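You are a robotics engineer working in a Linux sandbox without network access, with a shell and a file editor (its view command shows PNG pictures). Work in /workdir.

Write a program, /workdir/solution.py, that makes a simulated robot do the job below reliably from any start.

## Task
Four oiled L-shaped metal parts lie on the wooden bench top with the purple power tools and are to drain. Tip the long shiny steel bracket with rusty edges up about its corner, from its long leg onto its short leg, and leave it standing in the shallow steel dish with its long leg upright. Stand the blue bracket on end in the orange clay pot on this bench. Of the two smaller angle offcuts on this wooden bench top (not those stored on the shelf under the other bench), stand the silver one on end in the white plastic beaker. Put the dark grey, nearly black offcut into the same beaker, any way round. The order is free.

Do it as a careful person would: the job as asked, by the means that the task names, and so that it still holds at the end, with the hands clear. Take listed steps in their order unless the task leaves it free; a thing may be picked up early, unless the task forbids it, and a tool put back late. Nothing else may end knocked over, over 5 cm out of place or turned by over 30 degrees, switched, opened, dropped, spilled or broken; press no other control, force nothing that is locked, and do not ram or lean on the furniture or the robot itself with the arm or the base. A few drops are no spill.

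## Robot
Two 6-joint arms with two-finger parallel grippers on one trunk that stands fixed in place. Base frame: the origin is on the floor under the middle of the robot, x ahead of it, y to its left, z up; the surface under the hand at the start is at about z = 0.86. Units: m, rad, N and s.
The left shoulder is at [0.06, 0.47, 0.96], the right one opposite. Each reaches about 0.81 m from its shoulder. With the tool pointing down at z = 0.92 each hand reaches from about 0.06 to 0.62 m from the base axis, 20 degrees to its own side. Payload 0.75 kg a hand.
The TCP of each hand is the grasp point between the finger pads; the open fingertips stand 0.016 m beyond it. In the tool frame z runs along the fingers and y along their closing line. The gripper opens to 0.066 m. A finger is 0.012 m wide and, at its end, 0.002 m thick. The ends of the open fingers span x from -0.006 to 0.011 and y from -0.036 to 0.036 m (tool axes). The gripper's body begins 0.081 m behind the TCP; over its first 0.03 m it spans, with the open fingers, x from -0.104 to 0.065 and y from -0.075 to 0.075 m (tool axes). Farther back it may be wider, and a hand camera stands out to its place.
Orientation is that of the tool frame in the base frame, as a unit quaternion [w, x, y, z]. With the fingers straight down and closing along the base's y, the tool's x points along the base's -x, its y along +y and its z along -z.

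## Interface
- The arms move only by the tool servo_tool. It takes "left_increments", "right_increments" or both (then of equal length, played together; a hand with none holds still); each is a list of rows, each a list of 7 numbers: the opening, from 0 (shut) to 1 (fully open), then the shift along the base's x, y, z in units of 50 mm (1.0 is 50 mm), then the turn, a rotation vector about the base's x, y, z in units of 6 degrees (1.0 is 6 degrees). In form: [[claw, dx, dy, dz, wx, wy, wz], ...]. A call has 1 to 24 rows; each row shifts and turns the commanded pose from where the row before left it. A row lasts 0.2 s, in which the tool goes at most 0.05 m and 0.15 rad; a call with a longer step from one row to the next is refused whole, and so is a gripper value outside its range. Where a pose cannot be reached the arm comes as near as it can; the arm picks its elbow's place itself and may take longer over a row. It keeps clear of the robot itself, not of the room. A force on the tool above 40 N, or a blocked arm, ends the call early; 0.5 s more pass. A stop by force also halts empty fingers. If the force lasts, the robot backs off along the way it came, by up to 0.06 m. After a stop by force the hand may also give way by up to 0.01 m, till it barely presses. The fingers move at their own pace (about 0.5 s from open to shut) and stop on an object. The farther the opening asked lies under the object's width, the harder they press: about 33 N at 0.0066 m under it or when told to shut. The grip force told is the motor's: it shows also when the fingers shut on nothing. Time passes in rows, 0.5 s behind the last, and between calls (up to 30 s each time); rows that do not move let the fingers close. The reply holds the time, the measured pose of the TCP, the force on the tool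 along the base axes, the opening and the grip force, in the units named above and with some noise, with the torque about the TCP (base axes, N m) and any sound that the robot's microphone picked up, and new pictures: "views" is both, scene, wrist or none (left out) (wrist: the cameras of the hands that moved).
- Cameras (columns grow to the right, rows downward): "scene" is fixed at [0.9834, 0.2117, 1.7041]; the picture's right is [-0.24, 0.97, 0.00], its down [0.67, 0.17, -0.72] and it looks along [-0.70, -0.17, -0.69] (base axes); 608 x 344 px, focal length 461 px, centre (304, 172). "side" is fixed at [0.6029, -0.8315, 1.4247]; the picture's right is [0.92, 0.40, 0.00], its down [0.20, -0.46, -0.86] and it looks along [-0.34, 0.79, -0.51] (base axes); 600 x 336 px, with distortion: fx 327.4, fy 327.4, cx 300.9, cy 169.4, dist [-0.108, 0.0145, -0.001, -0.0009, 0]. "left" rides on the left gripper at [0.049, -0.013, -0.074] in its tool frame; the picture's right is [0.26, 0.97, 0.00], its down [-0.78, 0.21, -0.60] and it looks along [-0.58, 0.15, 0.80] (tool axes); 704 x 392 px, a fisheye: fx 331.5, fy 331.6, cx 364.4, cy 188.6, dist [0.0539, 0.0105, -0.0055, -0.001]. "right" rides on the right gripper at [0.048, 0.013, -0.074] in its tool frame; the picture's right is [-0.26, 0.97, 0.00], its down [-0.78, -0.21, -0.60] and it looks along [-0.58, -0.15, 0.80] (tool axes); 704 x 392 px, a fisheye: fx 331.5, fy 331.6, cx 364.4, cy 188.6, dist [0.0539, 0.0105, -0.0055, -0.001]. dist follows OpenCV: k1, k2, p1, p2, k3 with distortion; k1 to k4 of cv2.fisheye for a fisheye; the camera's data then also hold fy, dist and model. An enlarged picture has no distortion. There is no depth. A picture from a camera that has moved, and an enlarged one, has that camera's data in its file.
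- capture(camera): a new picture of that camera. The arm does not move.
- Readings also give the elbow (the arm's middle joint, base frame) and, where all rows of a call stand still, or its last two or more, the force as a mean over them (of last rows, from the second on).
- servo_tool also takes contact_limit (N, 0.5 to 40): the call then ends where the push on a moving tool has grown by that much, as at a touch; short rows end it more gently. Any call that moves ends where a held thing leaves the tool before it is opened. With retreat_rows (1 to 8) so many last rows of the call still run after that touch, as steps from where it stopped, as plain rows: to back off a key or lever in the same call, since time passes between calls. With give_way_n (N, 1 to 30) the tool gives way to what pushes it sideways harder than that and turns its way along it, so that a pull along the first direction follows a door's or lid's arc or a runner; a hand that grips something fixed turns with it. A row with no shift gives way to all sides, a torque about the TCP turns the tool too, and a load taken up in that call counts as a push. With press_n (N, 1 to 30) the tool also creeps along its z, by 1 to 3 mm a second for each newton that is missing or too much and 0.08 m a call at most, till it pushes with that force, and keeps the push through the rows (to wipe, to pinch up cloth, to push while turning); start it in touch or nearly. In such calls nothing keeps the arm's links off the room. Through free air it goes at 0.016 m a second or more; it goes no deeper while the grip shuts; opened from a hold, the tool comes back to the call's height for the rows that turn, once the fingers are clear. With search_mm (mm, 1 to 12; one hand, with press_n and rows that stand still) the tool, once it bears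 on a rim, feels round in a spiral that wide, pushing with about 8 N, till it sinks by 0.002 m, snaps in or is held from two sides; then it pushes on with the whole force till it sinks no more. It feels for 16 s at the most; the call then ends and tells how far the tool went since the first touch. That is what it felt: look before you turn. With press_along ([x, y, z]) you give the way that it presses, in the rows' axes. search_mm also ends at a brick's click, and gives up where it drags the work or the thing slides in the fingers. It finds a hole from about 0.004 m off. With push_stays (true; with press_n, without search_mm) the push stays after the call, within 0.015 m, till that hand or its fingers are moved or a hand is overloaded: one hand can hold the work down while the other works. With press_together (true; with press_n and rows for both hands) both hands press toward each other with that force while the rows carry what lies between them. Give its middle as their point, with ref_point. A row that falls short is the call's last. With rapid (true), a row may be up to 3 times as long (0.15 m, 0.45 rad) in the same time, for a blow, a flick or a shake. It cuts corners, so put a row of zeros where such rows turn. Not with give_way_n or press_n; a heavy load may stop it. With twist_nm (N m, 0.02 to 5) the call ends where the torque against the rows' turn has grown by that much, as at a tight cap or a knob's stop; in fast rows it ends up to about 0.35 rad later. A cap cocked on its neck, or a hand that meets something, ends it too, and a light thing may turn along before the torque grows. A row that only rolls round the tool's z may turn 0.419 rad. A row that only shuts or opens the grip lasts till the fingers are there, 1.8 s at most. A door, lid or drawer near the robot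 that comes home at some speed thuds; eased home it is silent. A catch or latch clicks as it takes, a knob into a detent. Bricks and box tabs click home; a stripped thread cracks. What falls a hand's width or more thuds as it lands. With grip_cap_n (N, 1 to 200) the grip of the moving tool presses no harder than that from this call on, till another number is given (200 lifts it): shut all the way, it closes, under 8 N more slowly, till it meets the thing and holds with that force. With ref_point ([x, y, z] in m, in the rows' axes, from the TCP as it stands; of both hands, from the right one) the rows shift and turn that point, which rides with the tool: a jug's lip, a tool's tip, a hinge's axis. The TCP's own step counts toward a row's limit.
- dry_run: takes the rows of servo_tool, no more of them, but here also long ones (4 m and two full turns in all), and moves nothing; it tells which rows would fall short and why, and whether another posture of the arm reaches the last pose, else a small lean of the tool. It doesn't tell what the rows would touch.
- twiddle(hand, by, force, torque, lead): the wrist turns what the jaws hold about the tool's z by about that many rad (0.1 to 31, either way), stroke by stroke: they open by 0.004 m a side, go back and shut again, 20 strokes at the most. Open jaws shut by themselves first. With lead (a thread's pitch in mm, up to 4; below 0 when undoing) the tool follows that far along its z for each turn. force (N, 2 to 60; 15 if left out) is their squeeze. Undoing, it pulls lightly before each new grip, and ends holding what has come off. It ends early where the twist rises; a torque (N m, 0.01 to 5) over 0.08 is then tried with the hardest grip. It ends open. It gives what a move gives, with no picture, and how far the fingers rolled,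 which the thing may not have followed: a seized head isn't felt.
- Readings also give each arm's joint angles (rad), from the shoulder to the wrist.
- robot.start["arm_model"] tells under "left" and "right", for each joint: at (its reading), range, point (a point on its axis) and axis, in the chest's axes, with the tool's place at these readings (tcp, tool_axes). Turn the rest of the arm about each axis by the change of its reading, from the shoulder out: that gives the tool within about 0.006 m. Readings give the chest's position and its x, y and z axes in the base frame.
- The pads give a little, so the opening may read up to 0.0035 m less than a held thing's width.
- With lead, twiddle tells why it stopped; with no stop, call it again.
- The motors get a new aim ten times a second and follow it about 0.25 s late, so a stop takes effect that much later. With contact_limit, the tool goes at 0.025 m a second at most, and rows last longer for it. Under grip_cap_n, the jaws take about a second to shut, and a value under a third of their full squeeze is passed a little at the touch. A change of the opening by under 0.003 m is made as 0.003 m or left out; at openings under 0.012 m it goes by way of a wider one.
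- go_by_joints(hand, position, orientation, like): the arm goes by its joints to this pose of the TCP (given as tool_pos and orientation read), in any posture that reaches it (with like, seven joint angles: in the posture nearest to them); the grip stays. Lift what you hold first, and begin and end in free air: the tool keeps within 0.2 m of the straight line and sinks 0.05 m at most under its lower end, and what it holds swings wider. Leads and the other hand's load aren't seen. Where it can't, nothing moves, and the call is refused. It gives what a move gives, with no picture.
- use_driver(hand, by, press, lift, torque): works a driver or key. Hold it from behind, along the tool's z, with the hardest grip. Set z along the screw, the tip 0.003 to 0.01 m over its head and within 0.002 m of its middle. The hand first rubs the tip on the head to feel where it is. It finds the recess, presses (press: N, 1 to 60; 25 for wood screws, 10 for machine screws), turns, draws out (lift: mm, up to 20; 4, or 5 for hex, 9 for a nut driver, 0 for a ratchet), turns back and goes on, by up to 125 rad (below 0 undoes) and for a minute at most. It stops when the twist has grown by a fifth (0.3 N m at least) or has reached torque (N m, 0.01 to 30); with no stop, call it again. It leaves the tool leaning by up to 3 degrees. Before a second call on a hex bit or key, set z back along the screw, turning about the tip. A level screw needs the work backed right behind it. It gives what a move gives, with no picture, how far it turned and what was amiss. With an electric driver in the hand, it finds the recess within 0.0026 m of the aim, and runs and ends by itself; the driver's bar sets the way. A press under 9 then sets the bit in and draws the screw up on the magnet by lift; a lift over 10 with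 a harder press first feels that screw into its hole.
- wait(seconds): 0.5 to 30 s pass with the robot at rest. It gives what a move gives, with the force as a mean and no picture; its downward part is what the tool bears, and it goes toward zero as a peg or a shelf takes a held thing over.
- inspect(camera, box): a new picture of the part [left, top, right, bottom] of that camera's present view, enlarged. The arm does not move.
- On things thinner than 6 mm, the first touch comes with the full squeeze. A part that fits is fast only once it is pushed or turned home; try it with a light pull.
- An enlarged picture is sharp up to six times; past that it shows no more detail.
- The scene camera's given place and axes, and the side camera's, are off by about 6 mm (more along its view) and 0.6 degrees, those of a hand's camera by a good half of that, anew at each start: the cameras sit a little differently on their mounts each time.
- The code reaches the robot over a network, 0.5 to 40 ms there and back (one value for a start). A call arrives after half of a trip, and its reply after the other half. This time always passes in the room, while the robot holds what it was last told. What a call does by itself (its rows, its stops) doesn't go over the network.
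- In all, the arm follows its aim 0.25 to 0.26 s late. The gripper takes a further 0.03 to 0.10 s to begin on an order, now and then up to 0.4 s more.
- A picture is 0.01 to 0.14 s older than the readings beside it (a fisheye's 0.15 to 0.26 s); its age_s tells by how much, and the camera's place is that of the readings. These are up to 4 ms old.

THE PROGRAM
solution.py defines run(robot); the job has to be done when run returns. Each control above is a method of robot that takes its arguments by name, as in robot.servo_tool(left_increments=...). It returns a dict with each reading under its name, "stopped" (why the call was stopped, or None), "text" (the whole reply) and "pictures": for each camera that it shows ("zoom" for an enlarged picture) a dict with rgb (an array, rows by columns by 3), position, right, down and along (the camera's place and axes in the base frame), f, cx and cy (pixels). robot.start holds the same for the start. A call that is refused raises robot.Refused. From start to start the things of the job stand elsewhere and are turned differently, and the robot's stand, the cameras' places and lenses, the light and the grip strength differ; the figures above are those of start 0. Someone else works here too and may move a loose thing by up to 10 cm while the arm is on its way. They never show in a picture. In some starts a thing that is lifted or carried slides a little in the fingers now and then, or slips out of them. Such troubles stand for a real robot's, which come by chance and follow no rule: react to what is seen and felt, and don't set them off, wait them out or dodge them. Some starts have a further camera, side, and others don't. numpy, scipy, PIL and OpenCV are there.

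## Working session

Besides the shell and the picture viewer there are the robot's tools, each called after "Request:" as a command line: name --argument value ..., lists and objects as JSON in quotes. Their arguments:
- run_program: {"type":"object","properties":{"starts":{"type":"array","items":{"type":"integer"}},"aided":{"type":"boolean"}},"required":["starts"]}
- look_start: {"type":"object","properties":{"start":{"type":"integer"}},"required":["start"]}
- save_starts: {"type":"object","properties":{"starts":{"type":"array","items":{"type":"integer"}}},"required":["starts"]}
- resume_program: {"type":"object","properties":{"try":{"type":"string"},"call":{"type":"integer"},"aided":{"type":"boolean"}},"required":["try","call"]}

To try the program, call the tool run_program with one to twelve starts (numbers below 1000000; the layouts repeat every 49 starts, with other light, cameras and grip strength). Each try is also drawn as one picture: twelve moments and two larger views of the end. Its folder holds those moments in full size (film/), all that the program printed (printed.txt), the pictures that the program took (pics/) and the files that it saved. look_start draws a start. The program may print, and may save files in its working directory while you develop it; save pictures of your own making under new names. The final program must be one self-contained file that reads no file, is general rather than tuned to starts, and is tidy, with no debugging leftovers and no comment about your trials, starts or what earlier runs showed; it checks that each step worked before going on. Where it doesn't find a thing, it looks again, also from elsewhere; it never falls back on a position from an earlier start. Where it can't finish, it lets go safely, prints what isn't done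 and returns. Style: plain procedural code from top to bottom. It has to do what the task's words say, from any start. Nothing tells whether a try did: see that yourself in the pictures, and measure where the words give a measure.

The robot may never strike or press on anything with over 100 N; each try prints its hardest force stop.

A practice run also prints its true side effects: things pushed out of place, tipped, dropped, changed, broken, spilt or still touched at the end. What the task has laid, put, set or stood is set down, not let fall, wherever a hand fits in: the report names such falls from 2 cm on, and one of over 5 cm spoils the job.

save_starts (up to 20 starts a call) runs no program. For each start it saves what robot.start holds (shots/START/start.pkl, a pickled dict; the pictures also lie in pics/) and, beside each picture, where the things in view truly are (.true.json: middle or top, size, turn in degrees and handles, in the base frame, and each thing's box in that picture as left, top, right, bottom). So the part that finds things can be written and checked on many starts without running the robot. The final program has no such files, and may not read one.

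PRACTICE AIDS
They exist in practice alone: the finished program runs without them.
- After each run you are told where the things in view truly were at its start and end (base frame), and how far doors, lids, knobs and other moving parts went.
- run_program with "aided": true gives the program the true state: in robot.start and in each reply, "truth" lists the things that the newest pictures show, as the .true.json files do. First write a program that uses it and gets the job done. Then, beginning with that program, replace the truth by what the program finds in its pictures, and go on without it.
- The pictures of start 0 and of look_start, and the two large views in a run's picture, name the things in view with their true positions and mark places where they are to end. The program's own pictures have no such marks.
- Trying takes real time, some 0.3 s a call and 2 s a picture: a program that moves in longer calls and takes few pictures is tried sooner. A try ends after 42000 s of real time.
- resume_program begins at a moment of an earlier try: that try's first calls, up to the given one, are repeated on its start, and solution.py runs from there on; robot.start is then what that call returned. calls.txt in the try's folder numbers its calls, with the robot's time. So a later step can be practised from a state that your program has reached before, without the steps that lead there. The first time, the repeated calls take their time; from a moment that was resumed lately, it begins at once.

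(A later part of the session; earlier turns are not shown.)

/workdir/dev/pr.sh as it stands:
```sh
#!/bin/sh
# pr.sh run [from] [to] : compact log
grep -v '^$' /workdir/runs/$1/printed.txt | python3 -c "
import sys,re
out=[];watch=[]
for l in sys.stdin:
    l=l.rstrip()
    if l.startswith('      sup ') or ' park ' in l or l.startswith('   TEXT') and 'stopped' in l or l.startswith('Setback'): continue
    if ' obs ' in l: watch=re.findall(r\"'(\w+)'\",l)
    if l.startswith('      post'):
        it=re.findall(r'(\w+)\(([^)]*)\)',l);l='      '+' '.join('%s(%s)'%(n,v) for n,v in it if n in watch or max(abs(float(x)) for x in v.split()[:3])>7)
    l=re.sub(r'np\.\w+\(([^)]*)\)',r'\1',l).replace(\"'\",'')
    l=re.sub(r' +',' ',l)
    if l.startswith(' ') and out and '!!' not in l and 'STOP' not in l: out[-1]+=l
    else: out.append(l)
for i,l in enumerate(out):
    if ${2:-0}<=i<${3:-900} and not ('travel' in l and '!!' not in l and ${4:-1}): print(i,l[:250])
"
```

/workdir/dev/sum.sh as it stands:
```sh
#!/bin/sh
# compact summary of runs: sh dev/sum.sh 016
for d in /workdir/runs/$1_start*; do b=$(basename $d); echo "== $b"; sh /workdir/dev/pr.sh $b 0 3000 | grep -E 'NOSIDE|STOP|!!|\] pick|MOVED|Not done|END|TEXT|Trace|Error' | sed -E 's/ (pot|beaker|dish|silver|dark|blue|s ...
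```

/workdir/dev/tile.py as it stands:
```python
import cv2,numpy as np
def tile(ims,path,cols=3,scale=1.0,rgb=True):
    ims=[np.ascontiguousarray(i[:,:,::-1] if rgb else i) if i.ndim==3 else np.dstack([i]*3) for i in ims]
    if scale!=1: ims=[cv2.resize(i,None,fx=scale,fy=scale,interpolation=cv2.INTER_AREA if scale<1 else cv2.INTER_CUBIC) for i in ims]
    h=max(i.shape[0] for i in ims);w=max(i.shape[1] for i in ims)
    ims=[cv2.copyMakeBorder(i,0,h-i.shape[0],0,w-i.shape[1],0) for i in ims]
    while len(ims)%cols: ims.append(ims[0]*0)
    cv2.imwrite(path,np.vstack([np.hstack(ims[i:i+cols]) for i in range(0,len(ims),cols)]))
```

Request:
run_program --starts '[147,148,149,150,151,152,153,154,155,156,157,158]' --aided true

```text
start 147: the program ran to its end; ended at 472 s after 319 calls; force stops 0; side effects: none; picture: runs/021_start147/film.png
truly, at the start (base frame, m): gate bracket middle [0.346, -0.38, 0.885], turned 78.0 degrees; steel parts dish middle [0.459, -0.357, 0.876], turned -86.0 degrees; powder coated bracket middle [0.464, -0.126, 0.882], turned -109.0 degrees; clay pot middle [0.488, 0.111, 0.906], turned 108.0 degrees; angle offcut middle [0.268, -0.074, 0.875], turned -91.0 degrees; plastic beaker middle [0.338, 0.101, 0.93], turned 102.0 degrees; angle offcut middle [0.384, -0.136, 0.875], turned -99.0 degrees; driver drill chuck middle [0.565, -0.235, 1.036], turned to 0.0 degrees (shut 0.0, open 360.0); spare trimmer guard middle [0.557, 0.52, 0.873], turned -90.0 degrees; right batten screw middle [0.565, -0.15, 0.884], slid to 0.02 (shut 0.0, open 0.02); middle batten screw middle [0.565, -0.08, 0.904], slid to 0.0 (shut 0.0, open 0.02); driver drill trigger middle [0.66, -0.27, 0.994], slid to -0.0 (shut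 0.0, open 0.007); sponge middle [0.565, 0.33, 0.878]; driver drill direction slider middle [0.679, -0.274, 1.01], slid to 0.0 (shut 0.0, open 0.006); driver drill middle [0.662, -0.271, 0.987], turned -20.0 degrees; left batten screw middle [0.565, -0.01, 0.904], slid to 0.0 (shut 0.0, open 0.02)
truly, at the end (base frame, m): gate bracket middle [0.459, -0.358, 0.944], turned 68.0 degrees; steel parts dish middle [0.459, -0.357, 0.876], turned -86.0 degrees; powder coated bracket middle [0.538, 0.13, 0.941], turned 56.0 degrees; clay pot middle [0.538, 0.131, 0.906], turned 107.0 degrees; angle offcut middle [0.323, 0.087, 0.944], turned 6.0 degrees; plastic beaker middle [0.338, 0.101, 0.93], turned 102.0 degrees; angle offcut middle [0.361, 0.1, 0.944], turned -174.0 degrees; heat gun trigger middle [0.6, -0.44, 0.992], slid to -0.0 (shut 0.0, open 0.007); heat gun middle [0.605, -0.441, 0.99], turned -10.0 degrees; spare trimmer guard middle [0.557, 0.52, 0.873], turned -90.0 degrees; pack H release button middle [0.582, -0.437, 0.881], slid to -0.0 (shut 0.0, open 0.003); driver drill chuck middle [0.565, -0.235, 1.036], turned to 0.0 degrees (shut 0.0, open 360.0)
truly, parts that move: driver drill chuck turns from 0 (shut) to 360 (open) degrees: 0 at the start, 0 to 0 on the way, 0 at the end; right batten screw slides from 0 (shut) to 20 (open) mm: 20 at the start, 20 to 20 on the way, 20 at the end; middle batten screw slides from 0 (shut) to 20 (open) mm: 0 at the start, 0 to 0 on the way, 0 at the end; driver drill trigger slides from 0 (shut) to 7 (open) mm: -0 at the start, -0 to -0 on the way, -0 at the end; driver drill direction slider slides from 0 (shut) to 6 (open) mm: 0 at the start, 0 to 0 on the way, 0 at the end; left batten screw slides from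 0 (shut) to 20 (open) mm: 0 at the start, 0 to 0 on the way, 0 at the end; heat gun trigger slides from 0 (shut) to 7 (open) mm: -0 at the start, -0 to -0 on the way, -0 at the end; bits drawer slides from 0 (shut) to 350 (open) mm: 0 at the start, 0 to 0 on the way, 0 at the end

start 148: the program ran to its end; ended at 710 s after 489 calls; force stops 0; side effects: none; picture: runs/021_start148/film.png
truly, at the start (base frame, m): gate bracket middle [0.409, -0.169, 0.885], turned -166.0 degrees; steel parts dish middle [0.509, -0.421, 0.876], turned -67.0 degrees; powder coated bracket middle [0.565, -0.046, 0.882], turned 75.0 degrees; clay pot middle [0.584, 0.1, 0.906], turned 20.0 degrees; angle offcut middle [0.404, -0.018, 0.875], turned 91.0 degrees; plastic beaker middle [0.425, 0.294, 0.93], turned 125.0 degrees; angle offcut middle [0.485, 0.0, 0.875], turned -90.0 degrees; driver drill chuck middle [0.665, -0.136, 1.036], turned to 0.0 degrees (shut 0.0, open 360.0)
truly, at the end (base frame, m): gate bracket middle [0.51, -0.423, 0.944], turned 77.0 degrees; steel parts dish middle [0.509, -0.421, 0.876], turned -67.0 degrees; powder coated bracket middle [0.586, 0.098, 0.938], turned 145.0 degrees; clay pot middle [0.584, 0.1, 0.906], turned 20.0 degrees; angle offcut middle [0.442, 0.308, 0.944], turned 154.0 degrees; plastic beaker middle [0.426, 0.294, 0.93], turned 125.0 degrees; angle offcut middle [0.424, 0.268, 0.944], turned 154.0 degrees
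truly, parts that move: driver drill chuck turns from 0 (shut) to 360 (open) degrees: 0 at the start, 0 to 0 on the way, 0 at the end; left batten screw slides from 0 (shut) to 20 (open) mm: 0 at the start, 0 to 0 on the way, 0 at the end; middle batten screw slides from 0 (shut) to 20 (open) mm: 0 at the start, 0 to 0 on the way, 0 at the end; heat gun trigger slides from 0 (shut) to 7 (open) mm: -0 at the start, -0 to -0 on the way, -0 at the end; driver drill trigger slides from 0 (shut) to 7 (open) mm: -0 at the start, -0 to -0 on the way, -0 at the end; driver drill direction slider slides from 0 (shut) to 6 (open) mm: 0 at the start, 0 to 0 on the way, 0 at the end; pack H release button slides from 0 (shut) to 3 (open) mm: -0 at the start, -0 to -0 on the way, -0 at the end; bits drawer slides from 0 (shut) to 350 (open) mm: 0 at the start, 0 to 0 on the way, 0 at the end

start 149: the program ran to its end; ended at 454 s after 345 calls; force stops 0; side effects: none; picture: runs/021_start149/film.png
truly, at the start (base frame, m): gate bracket middle [0.396, -0.179, 0.885], turned -140.0 degrees; steel parts dish middle [0.379, -0.433, 0.876], turned -157.0 degrees; powder coated bracket middle [0.47, 0.036, 0.882], turned -79.0 degrees; clay pot middle [0.494, 0.195, 0.906], turned 153.0 degrees; angle offcut middle [0.32, 0.0, 0.875], turned -90.0 degrees; plastic beaker middle [0.331, 0.222, 0.93], turned -52.0 degrees; angle offcut middle [0.391, -0.004, 0.875], turned 94.0 degrees; driver drill chuck middle [0.565, -0.135, 1.036], turned to 0.0 degrees (shut 0.0, open 360.0); left batten screw middle [0.565, 0.09, 0.904], slid to 0.0 (shut 0.0, open 0.02); middle batten screw middle [0.565, 0.02, 0.904], slid to 0.0 (shut 0.0, open 0.02); heat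 gun trigger middle [0.6, -0.34, 0.992], slid to -0.0 (shut 0.0, open 0.007); driver drill trigger middle [0.66, -0.17, 0.994], slid to -0.0 (shut 0.0, open 0.007)
truly, at the end (base frame, m): gate bracket middle [0.378, -0.433, 0.944], turned -175.0 degrees; steel parts dish middle [0.379, -0.433, 0.876], turned -157.0 degrees; powder coated bracket middle [0.494, 0.196, 0.931], turned -55.0 degrees; clay pot middle [0.495, 0.195, 0.906], turned 152.0 degrees; angle offcut middle [0.316, 0.203, 0.944], turned -134.0 degrees; plastic beaker middle [0.331, 0.222, 0.93], turned -52.0 degrees; angle offcut middle [0.343, 0.238, 0.944], turned 46.0 degrees; heat gun trigger middle [0.6, -0.34, 0.992], slid to -0.0 (shut 0.0, open 0.007); spare trimmer guard middle [0.557, 0.62, 0.873], turned -90.0 degrees; glue gun trigger middle [0.63, -0.7, 0.992], slid to -0.0 (shut 0.0, open 0.007); glue gun switch middle [0.67, -0.702, 1.077], turned to -25.0 degrees (shut -25.0, open 25.0); heat gun middle [0.605, -0.341, 0.99], turned -10.0 degrees; sponge middle [0.565, 0.43, 0.878]; glue gun middle [0.66, -0.697, 0.987], turned 5.0 degrees; spliced cable piece middle [0.6, -0.53, 0.864], turned -87.0 degrees
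truly, parts that move: driver drill chuck turns from 0 (shut) to 360 (open) degrees: 0 at the start, 0 to 0 on the way, 0 at the end; left batten screw slides from 0 (shut) to 20 (open) mm: 0 at the start, 0 to 0 on the way, 0 at the end; middle batten screw slides from 0 (shut) to 20 (open) mm: 0 at the start, 0 to 0 on the way, 0 at the end; heat gun trigger slides from 0 (shut) to 7 (open) mm: -0 at the start, -0 to -0 on the way, -0 at the end; driver drill trigger slides from 0 (shut) to 7 (open) mm: -0 at the start, -0 to -0 on the way, -0 at the end; pack F release button slides from 0 (shut) to 3 (open) mm: -0 at the start, -0 to -0 on the way, -0 at the end; bits drawer slides from 0 (shut) to 350 (open) mm: 0 at the start, 0 to 0 on the way, 0 at the end; right batten screw slides from 0 (shut) to 20 (open) mm: 20 at the start, 20 to 20 on the way, 20 at the end

start 150: the program ran to its end; ended at 403 s after 304 calls; force stops 0; side effects: none; picture: runs/021_start150/film.png
truly, at the start (base frame, m): gate bracket middle [0.511, -0.237, 0.885], turned -170.0 degrees; steel parts dish middle [0.501, -0.355, 0.876], turned 97.0 degrees; powder coated bracket middle [0.555, 0.05, 0.882], turned -90.0 degrees; clay pot middle [0.588, 0.214, 0.906], turned -90.0 degrees; angle offcut middle [0.397, -0.069, 0.875], turned -111.0 degrees; plastic beaker middle [0.413, 0.316, 0.93], turned -166.0 degrees; angle offcut middle [0.501, 0.004, 0.875], turned -92.0 degrees; driver drill chuck middle [0.665, -0.136, 1.036], turned to 0.0 degrees (shut 0.0, open 360.0)
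truly, at the end (base frame, m): gate bracket middle [0.503, -0.356, 0.944], turned 180.0 degrees; steel parts dish middle [0.501, -0.355, 0.876], turned 97.0 degrees; powder coated bracket middle [0.589, 0.214, 0.941], turned 119.0 degrees; clay pot middle [0.589, 0.214, 0.906], turned -90.0 degrees; angle offcut middle [0.431, 0.327, 0.944], turned 171.0 degrees; plastic beaker middle [0.413, 0.316, 0.93], turned -166.0 degrees; angle offcut middle [0.414, 0.292, 0.944], turned 171.0 degrees
truly, parts that move: driver drill chuck turns from 0 (shut) to 360 (open) degrees: 0 at the start, 0 to 0 on the way, 0 at the end; left batten screw slides from 0 (shut) to 20 (open) mm: 0 at the start, 0 to 0 on the way, 0 at the end; heat gun trigger slides from 0 (shut) to 7 (open) mm: -0 at the start, -0 to -0 on the way, -0 at the end; middle batten screw slides from 0 (shut) to 20 (open) mm: 0 at the start, 0 to 0 on the way, 0 at the end; driver drill trigger slides from 0 (shut) to 7 (open) mm: -0 at the start, -0 to -0 on the way, -0 at the end; driver drill direction slider slides from 0 (shut) to 6 (open) mm: 0 at the start, 0 to 0 on the way, 0 at the end; pack H release button slides from 0 (shut) to 3 (open) mm: -0 at the start, -0 to -0 on the way, -0 at the end; bits drawer slides from 0 (shut) to 350 (open) mm: 0 at the start, 0 to 0 on the way, 0 at the end

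start 151: the program ran to its end; ended at 491 s after 374 calls; force stops 0; side effects: none; picture: runs/021_start151/film.png
truly, at the start (base frame, m): gate bracket middle [0.452, -0.079, 0.885], turned -35.0 degrees; steel parts dish middle [0.529, -0.335, 0.876], turned -137.0 degrees; powder coated bracket middle [0.563, 0.138, 0.882], turned -99.0 degrees; clay pot middle [0.582, 0.368, 0.906], turned -138.0 degrees; angle offcut middle [0.42, 0.1, 0.875], turned -90.0 degrees; plastic beaker middle [0.418, 0.331, 0.93], turned 74.0 degrees; angle offcut middle [0.483, 0.124, 0.875], turned 75.0 degrees; driver drill chuck middle [0.665, -0.035, 1.036], turned to 0.0 degrees (shut 0.0, open 360.0)
truly, at the end (base frame, m): gate bracket middle [0.529, -0.336, 0.944], turned -78.0 degrees; steel parts dish middle [0.529, -0.335, 0.876], turned -137.0 degrees; powder coated bracket middle [0.582, 0.368, 0.941], turned -161.0 degrees; clay pot middle [0.582, 0.368, 0.906], turned -138.0 degrees; angle offcut middle [0.4, 0.344, 0.944], turned 13.0 degrees; plastic beaker middle [0.418, 0.331, 0.93], turned 74.0 degrees; angle offcut middle [0.432, 0.344, 0.944], turned 13.0 degrees
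truly, parts that move: driver drill chuck turns from 0 (shut) to 360 (open) degrees: 0 at the start, 0 to 0 on the way, 0 at the end; heat gun trigger slides from 0 (shut) to 7 (open) mm: -0 at the start, -0 to -0 on the way, -0 at the end; pack H release button slides from 0 (shut) to 3 (open) mm: -0 at the start, -0 to -0 on the way, -0 at the end; driver drill trigger slides from 0 (shut) to 7 (open) mm: -0 at the start, -0 to -0 on the way, -0 at the end; right batten screw slides from 0 (shut) to 20 (open) mm: 20 at the start, 20 to 20 on the way, 20 at the end; left batten screw slides from 0 (shut) to 20 (open) mm: 0 at the start, 0 to 0 on the way, 0 at the end; middle batten screw slides from 0 (shut) to 20 (open) mm: 0 at the start, 0 to 0 on the way, 0 at the end; trimmer spares drawer slides from 0 (shut) to 350 (open) mm: 0 at the start, 0 to 0 on the way, 0 at the end

start 152: the program ran to its end; ended at 447 s after 295 calls; force stops 0; side effects: none; picture: runs/021_start152/film.png
truly, at the start (base frame, m): gate bracket middle [0.421, -0.142, 0.885], turned -167.0 degrees; steel parts dish middle [0.574, -0.372, 0.876], turned -105.0 degrees; powder coated bracket middle [0.575, 0.057, 0.882], turned 102.0 degrees; clay pot middle [0.584, 0.285, 0.906], turned -1.0 degrees; angle offcut middle [0.412, 0.028, 0.875], turned 104.0 degrees; plastic beaker middle [0.431, 0.265, 0.93], turned -26.0 degrees; angle offcut middle [0.497, 0.037, 0.875], turned -96.0 degrees
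truly, at the end (base frame, m): gate bracket middle [0.575, -0.374, 0.944], turned 140.0 degrees; steel parts dish middle [0.574, -0.372, 0.876], turned -105.0 degrees; powder coated bracket middle [0.584, 0.284, 0.939], turned 78.0 degrees; clay pot middle [0.584, 0.285, 0.906], turned -1.0 degrees; angle offcut middle [0.447, 0.249, 0.944], turned 33.0 degrees; plastic beaker middle [0.431, 0.265, 0.93], turned -26.0 degrees; angle offcut middle [0.446, 0.274, 0.944], turned -147.0 degrees
truly, parts that move: driver drill chuck turns from 0 (shut) to 360 (open) degrees: 0 at the start, 0 to 0 on the way, 0 at the end; heat gun trigger slides from 0 (shut) to 7 (open) mm: -0 at the start, -0 to -0 on the way, -0 at the end; pack H release button slides from 0 (shut) to 3 (open) mm: -0 at the start, -0 to -0 on the way, -0 at the end; driver drill trigger slides from 0 (shut) to 7 (open) mm: -0 at the start, -0 to -0 on the way, -0 at the end; right batten screw slides from 0 (shut) to 20 (open) mm: 20 at the start, 20 to 20 on the way, 20 at the end; driver drill direction slider slides from 0 (shut) to 6 (open) mm: 0 at the start, 0 to 0 on the way, 0 at the end; left batten screw slides from 0 (shut) to 20 (open) mm: 0 at the start, 0 to 0 on the way, 0 at the end; middle batten screw slides from 0 (shut) to 20 (open) mm: 0 at the start, 0 to 0 on the way, 0 at the end

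start 153: the program ran to its end; ended at 437 s after 326 calls; force stops 0; side effects: none; picture: runs/021_start153/film.png
truly, at the start (base frame, m): gate bracket middle [0.254, -0.143, 0.885], turned -131.0 degrees; steel parts dish middle [0.343, -0.358, 0.876], turned 66.0 degrees; powder coated bracket middle [0.402, 0.085, 0.882], turned 68.0 degrees; clay pot middle [0.432, 0.282, 0.906], turned 96.0 degrees; angle offcut middle [0.279, 0.072, 0.875], turned -98.0 degrees; plastic beaker middle [0.259, 0.25, 0.93], turned 157.0 degrees; angle offcut middle [0.335, 0.05, 0.875], turned -90.0 degrees; heat gun middle [0.555, -0.291, 0.99], turned -10.0 degrees; driver drill chuck middle [0.515, -0.085, 1.036], turned to 0.0 degrees (shut 0.0, open 360.0); glue gun trigger middle [0.58, -0.65, 0.992], slid to -0.0 (shut 0.0, open 0.007); glue gun switch middle [0.62, -0.652, 1.077], turned to -25.0 degrees (shut -25.0, open 25.0); left batten screw middle [0.515, 0.14, 0.904], slid to 0.0 (shut 0.0, open 0.02); spliced cable piece middle [0.55, -0.48, 0.864], turned -87.0 degrees; middle batten screw middle [0.515, 0.07, 0.904], slid to 0.0 (shut 0.0, open 0.02); glue gun middle [0.61, -0.647, 0.987], turned 5.0 degrees; spliced cable piece middle [0.59, -0.48, 0.864], turned -87.0 degrees
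truly, at the end (base frame, m): gate bracket middle [0.344, -0.357, 0.944], turned -112.0 degrees; steel parts dish middle [0.343, -0.358, 0.876], turned 66.0 degrees; powder coated bracket middle [0.431, 0.28, 0.941], turned 89.0 degrees; clay pot middle [0.431, 0.281, 0.906], turned 97.0 degrees; angle offcut middle [0.259, 0.221, 0.944], turned -178.0 degrees; plastic beaker middle [0.259, 0.25, 0.93], turned 158.0 degrees; angle offcut middle [0.28, 0.244, 0.944], turned -178.0 degrees; glue gun switch middle [0.62, -0.652, 1.077], turned to -25.0 degrees (shut -25.0, open 25.0); glue gun trigger middle [0.58, -0.65, 0.992], slid to -0.0 (shut 0.0, open 0.007); glue gun middle [0.61, -0.647, 0.987], turned 5.0 degrees; sponge middle [0.515, 0.48, 0.878]; spare trimmer guard middle [0.507, 0.67, 0.873], turned -90.0 degrees; spliced cable piece middle [0.55, -0.48, 0.864], turned -87.0 degrees; heat gun middle [0.555, -0.291, 0.99], turned -10.0 degrees; pack J release button middle [0.562, -0.652, 0.881], slid to -0.0 (shut 0.0, open 0.003); spliced cable piece middle [0.59, -0.48, 0.864], turned -87.0 degrees
truly, parts that move: driver drill chuck turns from 0 (shut) to 360 (open) degrees: 0 at the start, 0 to 0 on the way, 0 at the end; glue gun trigger slides from 0 (shut) to 7 (open) mm: -0 at the start, -0 to -0 on the way, -0 at the end; glue gun switch turns from -25 (shut) to 25 (open) degrees: -25 at the start, -25 to -25 on the way, -25 at the end; left batten screw slides from 0 (shut) to 20 (open) mm: 0 at the start, 0 to 0 on the way, 0 at the end; middle batten screw slides from 0 (shut) to 20 (open) mm: 0 at the start, 0 to 0 on the way, 0 at the end; pack J release button slides from 0 (shut) to 3 (open) mm: -0 at the start, -0 to -0 on the way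, -0 at the end; driver drill trigger slides from 0 (shut) to 7 (open) mm: -0 at the start, -0 to -0 on the way, -0 at the end; driver drill direction slider slides from 0 (shut) to 6 (open) mm: 0 at the start, 0 to 0 on the way, 0 at the end

start 154: the program ran to its end; ended at 411 s after 346 calls; force stops 0; side effects: none; picture: runs/021_start154/film.png
truly, at the start (base frame, m): gate bracket middle [0.475, -0.133, 0.885], turned 31.0 degrees; steel parts dish middle [0.514, -0.312, 0.876], turned 91.0 degrees; powder coated bracket middle [0.582, 0.125, 0.882], turned -64.0 degrees; clay pot middle [0.59, 0.293, 0.906], turned 164.0 degrees; angle offcut middle [0.395, 0.095, 0.875], turned -88.0 degrees; plastic beaker middle [0.413, 0.346, 0.93], turned -161.0 degrees; angle offcut middle [0.499, 0.082, 0.875], turned -84.0 degrees
truly, at the end (base frame, m): gate bracket middle [0.515, -0.313, 0.944], turned -114.0 degrees; steel parts dish middle [0.514, -0.312, 0.876], turned 91.0 degrees; powder coated bracket middle [0.581, 0.296, 0.928], turned -22.0 degrees; clay pot middle [0.59, 0.293, 0.906], turned 164.0 degrees; angle offcut middle [0.429, 0.324, 0.944], turned -127.0 degrees; plastic beaker middle [0.413, 0.346, 0.93], turned -161.0 degrees; angle offcut middle [0.43, 0.359, 0.944], turned -127.0 degrees
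truly, parts that move: driver drill chuck turns from 0 (shut) to 360 (open) degrees: 0 at the start, 0 to 0 on the way, 0 at the end; heat gun trigger slides from 0 (shut) to 7 (open) mm: -0 at the start, -0 to -0 on the way, -0 at the end; driver drill trigger slides from 0 (shut) to 7 (open) mm: -0 at the start, -0 to -0 on the way, -0 at the end; right batten screw slides from 0 (shut) to 20 (open) mm: 20 at the start, 20 to 20 on the way, 20 at the end; pack H release button slides from 0 (shut) to 3 (open) mm: -0 at the start, -0 to -0 on the way, -0 at the end; left batten screw slides from 0 (shut) to 20 (open) mm: 0 at the start, 0 to 0 on the way, 0 at the end; middle batten screw slides from 0 (shut) to 20 (open) mm: 0 at the start, 0 to 0 on the way, 0 at the end; trimmer spares drawer slides from 0 (shut) to 350 (open) mm: 0 at the start, 0 to 0 on the way, 0 at the end

start 155: the program ran to its end; ended at 501 s after 378 calls; force stops 0; side effects: none; picture: runs/021_start155/film.png
truly, at the start (base frame, m): gate bracket middle [0.577, -0.05, 0.885], turned -107.0 degrees; steel parts dish middle [0.566, -0.386, 0.876], turned -98.0 degrees; powder coated bracket middle [0.568, 0.157, 0.882], turned 52.0 degrees; clay pot middle [0.582, 0.316, 0.906], turned -83.0 degrees; angle offcut middle [0.399, 0.055, 0.875], turned 74.0 degrees; plastic beaker middle [0.428, 0.397, 0.93], turned -137.0 degrees; angle offcut middle [0.485, 0.1, 0.875], turned -90.0 degrees
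truly, at the end (base frame, m): gate bracket middle [0.565, -0.386, 0.944], turned -114.0 degrees; steel parts dish middle [0.566, -0.386, 0.876], turned -98.0 degrees; powder coated bracket middle [0.584, 0.314, 0.941], turned 127.0 degrees; clay pot middle [0.584, 0.315, 0.906], turned -83.0 degrees; angle offcut middle [0.463, 0.336, 0.944], turned 31.0 degrees; plastic beaker middle [0.449, 0.349, 0.93], turned -137.0 degrees; angle offcut middle [0.466, 0.358, 0.944], turned -149.0 degrees
truly, parts that move: driver drill chuck turns from 0 (shut) to 360 (open) degrees: 0 at the start, 0 to 0 on the way, 0 at the end; heat gun trigger slides from 0 (shut) to 7 (open) mm: -0 at the start, -0 to -0 on the way, -0 at the end; bits drawer slides from 0 (shut) to 350 (open) mm: 0 at the start, 0 to 0 on the way, 0 at the end; middle batten screw slides from 0 (shut) to 20 (open) mm: 0 at the start, 0 to 0 on the way, 0 at the end; right batten screw slides from 0 (shut) to 20 (open) mm: 20 at the start, 20 to 20 on the way, 20 at the end; pack H release button slides from 0 (shut) to 3 (open) mm: -0 at the start, -0 to -0 on the way, -0 at the end; driver drill trigger slides from 0 (shut) to 7 (open) mm: -0 at the start, -0 to -0 on the way, -0 at the end; driver drill direction slider slides from 0 (shut) to 6 (open) mm: 0 at the start, 0 to 0 on the way, 0 at the end

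start 156: the program ran to its end; ended at 434 s after 313 calls; force stops 0; side effects: none; picture: runs/021_start156/film.png
truly, at the start (base frame, m): gate bracket middle [0.544, -0.036, 0.885], turned 166.0 degrees; steel parts dish middle [0.554, -0.286, 0.876], turned 119.0 degrees; powder coated bracket middle [0.461, 0.266, 0.882], turned -178.0 degrees; clay pot middle [0.592, 0.407, 0.906], turned 99.0 degrees; angle offcut middle [0.421, 0.134, 0.875], turned 92.0 degrees; plastic beaker middle [0.406, 0.4, 0.93], turned 101.0 degrees; angle offcut middle [0.534, 0.098, 0.875], turned 84.0 degrees; driver drill chuck middle [0.665, 0.065, 1.036], turned to 0.0 degrees (shut 0.0, open 360.0)
truly, at the end (base frame, m): gate bracket middle [0.555, -0.286, 0.944], turned 137.0 degrees; steel parts dish middle [0.554, -0.286, 0.876], turned 118.0 degrees; powder coated bracket middle [0.593, 0.407, 0.94], turned -140.0 degrees; clay pot middle [0.592, 0.407, 0.906], turned 98.0 degrees; angle offcut middle [0.41, 0.38, 0.944], turned 8.0 degrees; plastic beaker middle [0.406, 0.4, 0.93], turned 101.0 degrees; angle offcut middle [0.423, 0.414, 0.944], turned 8.0 degrees
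truly, parts that move: driver drill chuck turns from 0 (shut) to 360 (open) degrees: 0 at the start, 0 to 0 on the way, 0 at the end; heat gun trigger slides from 0 (shut) to 7 (open) mm: -0 at the start, -0 to -0 on the way, -0 at the end; pack H release button slides from 0 (shut) to 3 (open) mm: -0 at the start, -0 to -0 on the way, -0 at the end; drivers drawer slides from 0 (shut) to 350 (open) mm: 0 at the start, 0 to 0 on the way, 0 at the end; glue gun trigger slides from 0 (shut) to 7 (open) mm: -0 at the start, -0 to -0 on the way, -0 at the end; left batten screw slides from 0 (shut) to 20 (open) mm: 0 at the start, 0 to 0 on the way, 0 at the end; middle batten screw slides from 0 (shut) to 20 (open) mm: 0 at the start, 0 to 0 on the way, 0 at the end; right batten screw slides from 0 (shut) to 20 (open) mm: 20 at the start, 20 to 20 on the way, 20 at the end

start 157: the program ran to its end; ended at 388 s after 287 calls; force stops 0; side effects: none; picture: runs/021_start157/film.png
truly, at the start (base frame, m): gate bracket middle [0.421, -0.172, 0.885], turned 173.0 degrees; steel parts dish middle [0.563, -0.34, 0.876], turned 5.0 degrees; powder coated bracket middle [0.578, 0.002, 0.882], turned -132.0 degrees; clay pot middle [0.586, 0.241, 0.906], turned -12.0 degrees; angle offcut middle [0.379, 0.026, 0.875], turned 110.0 degrees; plastic beaker middle [0.429, 0.314, 0.93], turned -155.0 degrees; angle offcut middle [0.482, -0.018, 0.875], turned 81.0 degrees
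truly, at the end (base frame, m): gate bracket middle [0.563, -0.342, 0.944], turned 136.0 degrees; steel parts dish middle [0.563, -0.34, 0.876], turned 5.0 degrees; powder coated bracket middle [0.587, 0.241, 0.94], turned -169.0 degrees; clay pot middle [0.586, 0.241, 0.906], turned -13.0 degrees; angle offcut middle [0.413, 0.331, 0.944], turned 60.0 degrees; plastic beaker middle [0.429, 0.314, 0.93], turned -155.0 degrees; angle offcut middle [0.442, 0.328, 0.944], turned 60.0 degrees
truly, parts that move: driver drill chuck turns from 0 (shut) to 360 (open) degrees: 0 at the start, 0 to 0 on the way, 0 at the end; driver drill trigger slides from 0 (shut) to 7 (open) mm: -0 at the start, -0 to -0 on the way, -0 at the end; bits drawer slides from 0 (shut) to 350 (open) mm: 0 at the start, 0 to 0 on the way, 0 at the end; pack H release button slides from 0 (shut) to 3 (open) mm: -0 at the start, -0 to -0 on the way, -0 at the end; driver drill direction slider slides from 0 (shut) to 6 (open) mm: 0 at the start, 0 to 0 on the way, 0 at the end; heat gun trigger slides from 0 (shut) to 7 (open) mm: -0 at the start, -0 to -0 on the way, -0 at the end; left batten screw slides from 0 (shut) to 20 (open) mm: 0 at the start, 0 to 0 on the way, 0 at the end; middle batten screw slides from 0 (shut) to 20 (open) mm: 0 at the start, 0 to 0 on the way, 0 at the end

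start 158: the program ran to its end; ended at 542 s after 412 calls; force stops 0; side effects: none; picture: runs/021_start158/film.png
truly, at the start (base frame, m): gate bracket middle [0.461, -0.14, 0.885], turned -1.0 degrees; steel parts dish middle [0.49, -0.489, 0.876], turned 118.0 degrees; powder coated bracket middle [0.564, -0.005, 0.882], turned 92.0 degrees; clay pot middle [0.575, 0.143, 0.906], turned 10.0 degrees; angle offcut middle [0.398, 0.026, 0.875], turned 109.0 degrees; plastic beaker middle [0.429, 0.228, 0.93], turned 93.0 degrees; angle offcut middle [0.477, 0.037, 0.875], turned 88.0 degrees
truly, at the end (base frame, m): gate bracket middle [0.49, -0.489, 0.944], turned -82.0 degrees; steel parts dish middle [0.49, -0.489, 0.876], turned 118.0 degrees; powder coated bracket middle [0.576, 0.141, 0.938], turned 135.0 degrees; clay pot middle [0.575, 0.143, 0.906], turned 10.0 degrees; angle offcut middle [0.441, 0.24, 0.944], turned 39.0 degrees; plastic beaker middle [0.429, 0.228, 0.93], turned 93.0 degrees; angle offcut middle [0.413, 0.242, 0.944], turned 39.0 degrees
truly, parts that move: driver drill chuck turns from 0 (shut) to 360 (open) degrees: 0 at the start, 0 to 0 on the way, 0 at the end; heat gun trigger slides from 0 (shut) to 7 (open) mm: -0 at the start, -0 to -0 on the way, -0 at the end; bits drawer slides from 0 (shut) to 350 (open) mm: 0 at the start, 0 to 0 on the way, 0 at the end; pack H release button slides from 0 (shut) to 3 (open) mm: -0 at the start, -0 to -0 on the way, -0 at the end; pack G release button slides from 0 (shut) to 3 (open) mm: -0 at the start, -0 to -0 on the way, -0 at the end; right batten screw slides from 0 (shut) to 20 (open) mm: 20 at the start, 20 to 20 on the way, 20 at the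 end; middle batten screw slides from 0 (shut) to 20 (open) mm: 0 at the start, 0 to 0 on the way, 0 at the end; left batten screw slides from 0 (shut) to 20 (open) mm: 0 at the start, 0 to 0 on the way, 0 at the end
```

```bash
cd /workdir; sh dev/sum.sh 021
```

```text
== 021_start147
12:tip steel r c0.7; 37:stand dark l c3.7; 
40  !! travel: no clear way
41  !! pick: no clear way
44:stand dark l c3.7; 
46 [88 t129] obs 13 [dark] MOVED [pot] 1.17/0.86
53  !! travel: no clear way
54  !! stand_in_cup: no clear way
68:stand silver r c4.3; 88:shift blue r c8.9; 
97  STOPPED call 197 stopped in row 23 (right hand): the held thing left the tool; 
98  !! travel: stopped in row 23 (right hand): the held thing left the tool; 
99  !! lay_down: stopped in row 23 (right hand): the held thing left the tool; 
105:shift blue r c5.6; 120:tip blue l c5.1; 
160 END calls 319 t 472.0 real 830
== 021_start148
12:stand silver l c2.2; 
21  STOPPED call 39 stopped in row 11 (left hand): the held thing left the tool; 
22  !! travel: stopped in row 11 (left hand): the held thing left the tool; 
23  !! stand_in_cup: stopped in row 11 (left hand): the held thing left the tool; 
29:tip silver l c1.2; 
36  !! pick: the fingers missed the silver offcut
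39:tip silver l c1.8; 
46  !! pick: the fingers missed the silver offcut
49:tip silver l c2.9; 
53 [96 t179] obs 13 [silver] MOVED [silver] 1.06/0.85
54  !! pick: the silver offcut isnt where it was
57:stand silver l c2.8; 76:shift steel r c2.3; 
84  STOPPED call 165 stopped in row 7 (right hand): the held thing left the tool; 
90:shift steel r c2.1; 
101  STOPPED call 199 stopped in row 7 (right hand): the held thing left the tool; 
102  !! lay_down: stopped in row 7 (right hand): the held thing left the tool; 
108:tip steel r c0.7; 132:shift dark r c3.9; 147:stand dark l c2.7; 167:shift blue r c7.4; 184:tip blue l c3.9; 
224 END calls 489 t 709.8 real 1127
== 021_start149
12:stand dark l c3.7; 31:tip steel r c4.0; 56:shift silver r c3.9; 71:stand silver l c2.6; 91:shift blue r c3.8; 107:tip blue l c2.9; 
147 END calls 345 t 454.2 real 788
== 021_start150
12:tip steel r c2.1; 37:stand silver l c2.3; 57:stand dark l c2.4; 76:shift blue l c5.6; 91:tip blue l c2.7; 
130 END calls 304 t 402.6 real 683
== 021_start151
12:stand dark l c2.3; 31:shift silver l c3.5; 
33 [66 t104] obs 10 [silver] MOVED [silver] 0.97/0.61
34  !! pick: the silver offcut isnt where it was
37:shift silver l c3.6; 
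39 [71 t119] obs 11 [silver] MOVED [silver] 1.11/0.93
40  !! pick: the silver offcut isnt where it was
43:shift steel r c3.2; 60:tip steel r c0.6; 84:shift silver l c3.7; 100:stand silver l c2.3; 119:shift blue l c2.1; 134:tip blue l c1.4; 
173 END calls 374 t 490.9 real 863
== 021_start152
0 NOSIDE
13:stand dark l c2.6; 32:stand silver l c4.1; 51:shift steel r c2.3; 68:tip steel r c0.6; 92:shift blue l c4.2; 108:tip blue l c2.8; 
147 END calls 295 t 447.1 real 741
== 021_start153
0 NOSIDE
13:tip blue l c3.0; 37:shift steel r c2.0; 54:tip steel r c0.5; 78:shift dark l c3.5; 94:stand dark l c2.4; 113:shift silver r c3.7; 129:stand silver l c2.4; 
164 END calls 326 t 437.4 real 739
== 021_start154
12:stand dark l c2.3; 31:stand silver l c3.6; 50:shift steel r c2.8; 67:tip steel r c0.9; 91:shift blue l c5.6; 108:tip blue l c2.4; 
147 END calls 346 t 411.4 real 738
== 021_start155
12:stand dark l c2.3; 
21 [36 t60] obs 7 [dark, beaker] MOVED [beaker] 0.43/0.78 1.27/0.99 up 1
33:stand silver l c2.8; 52:shift steel r c4.0; 69:tip steel r c0.7; 
77  STOPPED call 184 stopped in row 9 (right hand): the held thing left the tool; 
78  !! tip_up: stopped in row 9 (right hand): the held thing left the tool; 
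84:tip steel r c0.9; 108:shift blue l c7.2; 124:tip blue l c1.6; 
163 END calls 378 t 500.8 real 874
== 021_start156
0 NOSIDE
13:tip blue l c1.4; 37:stand dark l c2.3; 56:stand silver l c3.5; 75:shift steel l c6.2; 91:tip steel r c2.3; 
94 [188 t261] obs 30 [steel] MOVED [steel] 1.31/0.86 corner [392 28 0]
95  !! pick: the steel bracket isnt where it was
98:shift steel r c3.5; 114:tip steel r c0.9; 
122  STOPPED call 246 stopped in row 6 (right hand): the held thing left the tool; 
123  !! tip_up: stopped in row 6 (right hand): the held thing left the tool; 
129:tip steel r c1.1; 
167 END calls 313 t 434.5 real 731
== 021_start157
0 NOSIDE
13:stand dark l c2.2; 32:stand silver l c2.5; 51:shift steel r c2.2; 68:tip steel r c0.8; 92:shift blue l c3.4; 108:tip blue l c1.9; 
147 END calls 287 t 388.4 real 656
== 021_start158
12:tip steel r c2.3; 37:shift silver l c4.0; 53:stand silver l c2.6; 72:shift dark r c4.4; 88:stand dark l c2.4; 108:shift blue l c5.3; 123:tip blue l c3.4; 
125 [299 t398] obs 40 [blue] MOVED [blue] 0.51/0.96 corner [431 409 0]
126  !! pick: the blue bracket isnt where it was
129:tip blue l c3.5; 
137  STOPPED call 319 stopped in row 7 (left hand): the held thing left the tool; 
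138  !! tip_up: stopped in row 7 (left hand): the held thing left the tool; 
144:tip blue l c4.9; 
184 END calls 412 t 541.6 real 916
```

```bash
cd /workdir; sh dev/pr.sh 021_start148 10 58 | cut -c1-220; echo; sh dev/pr.sh 021_start147 34 68 | cut -c1-220
```

```text
10 [21 t49] obs 3 [] cpu 1.0 
11 [21 t49] next_plan cpu 1 {opening: 0.03}
12 [21 t49] pick stand silver left c2.2
14 [25 t56] obs 4 [silver] cpu 1.6 1.14/0.90 silver(3 -0 -0 y0)
15 [26 t59] settle left off [-0.8 0.3 -1.2] lag [-0.8 0.2 -0.9] w 0.0301 F [-1.7, -0.5, -9.0] calls-> 28
16 [31 t61] obs 5 [silver] cpu 1.2 0.95/0.87 silver(3 -0 -0 y0)
17 [32 t64] settle left off [ 0.1 0.6 -0.4] lag [ 0.3 1.2 -0.8] w 0.0301 F [1.7, -2.2, 4.3] calls-> 33
18 [38 t69] obs 6 [silver] cpu 1.2 0.72/0.83 silver(1 1 -2 y-0)
19 [38 t69] stand_in_cup stand silver left c2.2
21  STOPPED call 39 stopped in row 11 (left hand): the held thing left the tool; the commanded pose is now the measured one
22  !! travel: stopped in row 11 (left hand): the held thing left the tool; the commanded pose is now the measured one
23  !! stand_in_cup: stopped in row 11 (left hand): the held thing left the tool; the commanded pose is now the measured one
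24 [39 t74] get_clear
25 [41 t77] seek silver
27 [46 t81] obs 7 [] cpu 1.1 
28 [46 t81] next_plan cpu 1 {opening: 0.064, slide: 0.08, facing: 1, first: 0.873, last: -0.698}
29 [46 t81] pick tip silver left c1.2
31 [51 t105] obs 8 [silver] cpu 3.1 1.03/0.44 silver(14 5 -13 y-0 t135/0)
32 [52 t110] settle left off [0.3 0.6 0.8] lag [-0. 0.6 0.9] w 0.0659 F [2.0, -4.2, 5.8] calls-> 52
33 [55 t110] obs 9 [silver] cpu 3.0 1.04/0.44 silver(15 8 -13 y-0 t135/0)
34 [56 t114] settle left off [ 1.3 -0.2 0.7] lag [ 1.1 -0.2 0.6] w 0.0659 F [1.3, -6.1, 5.1] calls-> 56
35 [56 t114] touch_down left off [1.1 0.8 1.5] lag [-0.3 1. 1. ] w 0.0661 F [-8.3, 12.3, 7.2] calls-> 64
36  !! pick: the fingers missed the silver offcut
37 [65 t126] get_clear
38 [67 t130] next_plan cpu 1 {opening: 0.064, slide: 0.0, facing: -1, first: -0.698, last: -0.175}
39 [67 t130] pick tip silver left c1.8
41 [72 t140] obs 10 [silver] cpu 2.9 1.05/0.45 silver(11 2 -13 y-0 t135/0)
42 [73 t145] settle left off [1.5 0.8 1. ] lag [1.4 0.7 1. ] w 0.0646 F [-12.3, 18.0, 0.0] calls-> 73
43 [76 t145] obs 11 [silver] cpu 2.7 0.81/0.44 silver(15 8 -13 y-0 t135/0)
44 [77 t149] settle left off [-0.5 -1.3 -0.9] lag [-0.6 -1.4 -0.8] w 0.0646 F [1.4, -4.1, 5.4] calls-> 77
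45 [77 t149] touch_down left off [-0.6 -1.2 2.3] lag [-0. 0.1 1. ] w 0.0646 F [5.7, -12.7, 9.0] calls-> 84
46  !! pick: the fingers missed the silver offcut
47 [85 t161] get_clear
48 [87 t164] next_plan cpu 1 {opening: 0.064, slide: 0.08, facing: 1, first: 0.349, last: -0.873}
49 [87 t164] pick tip silver left c2.9
51 [92 t175] obs 12 [silver] cpu 2.8 1.18/0.44 silver(14 7 -13 y1 t135/0)
52 [93 t179] settle left off [-0.9 -0.3 -0.7] lag [-1.2 -0.3 -0.9] w 0.0646 F [-14.7, 15.7, -0.1] calls-> 93
53 [96 t179] obs 13 [silver] MOVED [silver] cpu 3.8 1.06/0.85 silver(3 1 -0 y0)
54  !! pick: the silver offcut isnt where it was
55 [96 t179] get_clear
56 [97 t185] next_plan cpu 1 {opening: 0.03}
57 [97 t185] pick stand silver left c2.8

35 [82 t108] obs 12 [dish, steel] cpu 1.2 0.82/0.96 1.50/0.67 dish(0 3 -1) steel(-1 3 0 t90/90) up 0
36 [82 t108] next_plan cpu 1 {opening: 0.03}
37 [82 t108] pick stand dark left c3.7
40  !! travel: no clear way
41  !! pick: no clear way
42 [83 t115] get_clear
43 [83 t115] next_plan cpu 1 {opening: 0.03}
44 [83 t115] pick stand dark left c3.7
46 [88 t129] obs 13 [dark] MOVED [pot] cpu 2.7 1.17/0.86 pot(-0 2 1) dark(1 4 -0 y-0)
47 [89 t133] settle left off [-0.7 0.2 -2. ] lag [-0.9 0.5 -1.9] w 0.0300 F [-0.6, 1.7, 4.3] calls-> 89
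48 [92 t133] obs 14 [dark] cpu 1.2 1.11/0.89 dark(0 4 -0 y-0)
49 [93 t136] settle left off [-0.5 -1.1 1.2] lag [-0.6 -1. 1.2] w 0.0300 F [2.8, -2.4, 5.7] calls-> 93
50 [98 t140] obs 15 [dark] cpu 1.2 0.67/0.91 dark(-2 2 -2 y-0 t1/1)
51 [98 t140] stand_in_cup stand dark left c3.7
53  !! travel: no clear way
54  !! stand_in_cup: no clear way
55 [98 t140] get_clear
56 [100 t145] stand_in_cup stand dark left c3.7
58 [107 t163] obs 16 [dark, beaker] cpu 1.0 0.34/0.92 1.16/0.97 beaker(0 3 1) dark(-2 1 0 t91/92) up 1
59 [108 t165] settle left off [0.6 0.7 0.6] lag [0.5 0.7 0.6] w 0.0026 F [3.4, -18.0, 3.9] calls-> 108
60 [111 t165] obs 17 [dark, beaker] cpu 1.1 0.34/0.94 1.13/0.97 beaker(0 3 1) dark(-2 2 1 t91/92) up 1
61 [112 t170] settle left off [-1.3 0.1 -0.9] lag [-1.3 0.1 -0.9] w 0.0026 F [-6.0, 11.2, -3.7] calls-> 113
62 [113 t171] touch_down left off [ 3. -0.8 -1.5] lag [ 4.2 -1. 1.1] w 0.0026 F [-2.9, 5.6, 2.4] calls-> 123
63 [123 t180] let_go left
64 [128 t188] check_cup left beaker dark
66 [133 t193] obs 18 [beaker, dark] cpu 1.0 1.57/0.96 0.42/0.78 beaker(-0 2 1) dark(0 1 -0 t90/90) up 1
67 [133 t193] next_plan cpu 1 {opening: 0.03}
```

```bash
cd /workdir; export OMP_NUM_THREADS=1 OPENBLAS_NUM_THREADS=1; cat dev/obs.py dev/pr.sh dev/t6.py; sh dev/pr.sh 021_start151 29 44 | cut -c1-220
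```

```text
import sys,glob,cv2;sys.path.insert(0,'/workdir/dev')
from tile import *
d=sorted(glob.glob('/workdir/runs/'+sys.argv[1]))[-1]
ims=[cv2.imread(d+'/obs_%02d.jpg'%i) for i in eval(sys.argv[2])]
tile(ims,'/tmp/a.png',1,float(sys.argv[3]) if len(sys.argv)>3 else 0.8,False)
#!/bin/sh
# pr.sh run [from] [to] : compact log
grep -v '^$' /workdir/runs/$1/printed.txt | python3 -c "
import sys,re
out=[];watch=[]
for l in sys.stdin:
    l=l.rstrip()
    if l.startswith('      sup ') or ' park ' in l or l.startswith('   TEXT') and 'stopped' in l or l.startswith('Setback'): continue
    if ' obs ' in l: watch=re.findall(r\"'(\w+)'\",l)
    if l.startswith('      post'):
        it=re.findall(r'(\w+)\(([^)]*)\)',l);l='      '+' '.join('%s(%s)'%(n,v) for n,v in it if n in watch or max(abs(float(x)) for x in v.split()[:3])>7)
    l=re.sub(r'np\.\w+\(([^)]*)\)',r'\1',l).replace(\"'\",'')
    l=re.sub(r' +',' ',l)
    if l.startswith(' ') and out and '!!' not in l and 'STOP' not in l: out[-1]+=l
    else: out.append(l)
for i,l in enumerate(out):
    if ${2:-0}<=i<${3:-900} and not ('travel' in l and '!!' not in l and ${4:-1}): print(i,l[:250])
"
from viz import *
import pickle,tru,glob
def load(d,i):
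    s,vs,watched,truth=pickle.load(open(glob.glob('/workdir/runs/'+d)[-1]+'/obs_%02d.pkl'%i,'rb'));w=S.Record(**s,robot=None)
    return w,[S.new_view(w,c,p) for c,p in vs],watched,truth
if __name__=='__main__':
    w,views,_,tr=load('010_start37',4);S.observe(w,views);th=tru.truth(37)
    print(th['silver'][:3,3],S.where(w,'bench')[:3,3],S.has_room(w,'silver',th['silver']))
    for F in S.likely_poses(w,views,'silver',[np.eye(3)],8): print(F[:3,3].round(3),F[:2,0].round(2))
    S.set_thing(w,'silver',th['silver'],S.LYING);S.update(w,views,['silver']);print(S.support(w,views,'silver'))
29 [62 t87] obs 9 [beaker, dark] cpu 1.2 1.70/0.94 0.56/0.72 beaker(3 4 1) dark(3 5 -0 t90/90) up 0
30 [62 t87] next_plan cpu 12 {opening: 0.03, then: 2.209}
31 [62 t87] pick shift silver left c3.5
33 [66 t104] obs 10 [silver] MOVED [silver] cpu 4.0 0.97/0.61 silver(-2 -1 -0 y0)
34  !! pick: the silver offcut isnt where it was
35 [66 t104] get_clear
36 [67 t109] next_plan cpu 8 {opening: 0.03, then: 2.318}
37 [67 t109] pick shift silver left c3.6
39 [71 t119] obs 11 [silver] MOVED [silver] cpu 3.8 1.11/0.93 silver(3 4 -0 y0)
40  !! pick: the silver offcut isnt where it was
41 [71 t119] get_clear
42 [72 t124] next_plan cpu 7 {opening: 0.062, then: 0.937}
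43 [72 t124] pick shift steel right c3.2
```

```bash
cd /workdir; export OMP_NUM_THREADS=1 OPENBLAS_NUM_THREADS=1; python dev/obs.py '021_start148' '[7,8,13]' 0.9
```

```text
(no output)
```

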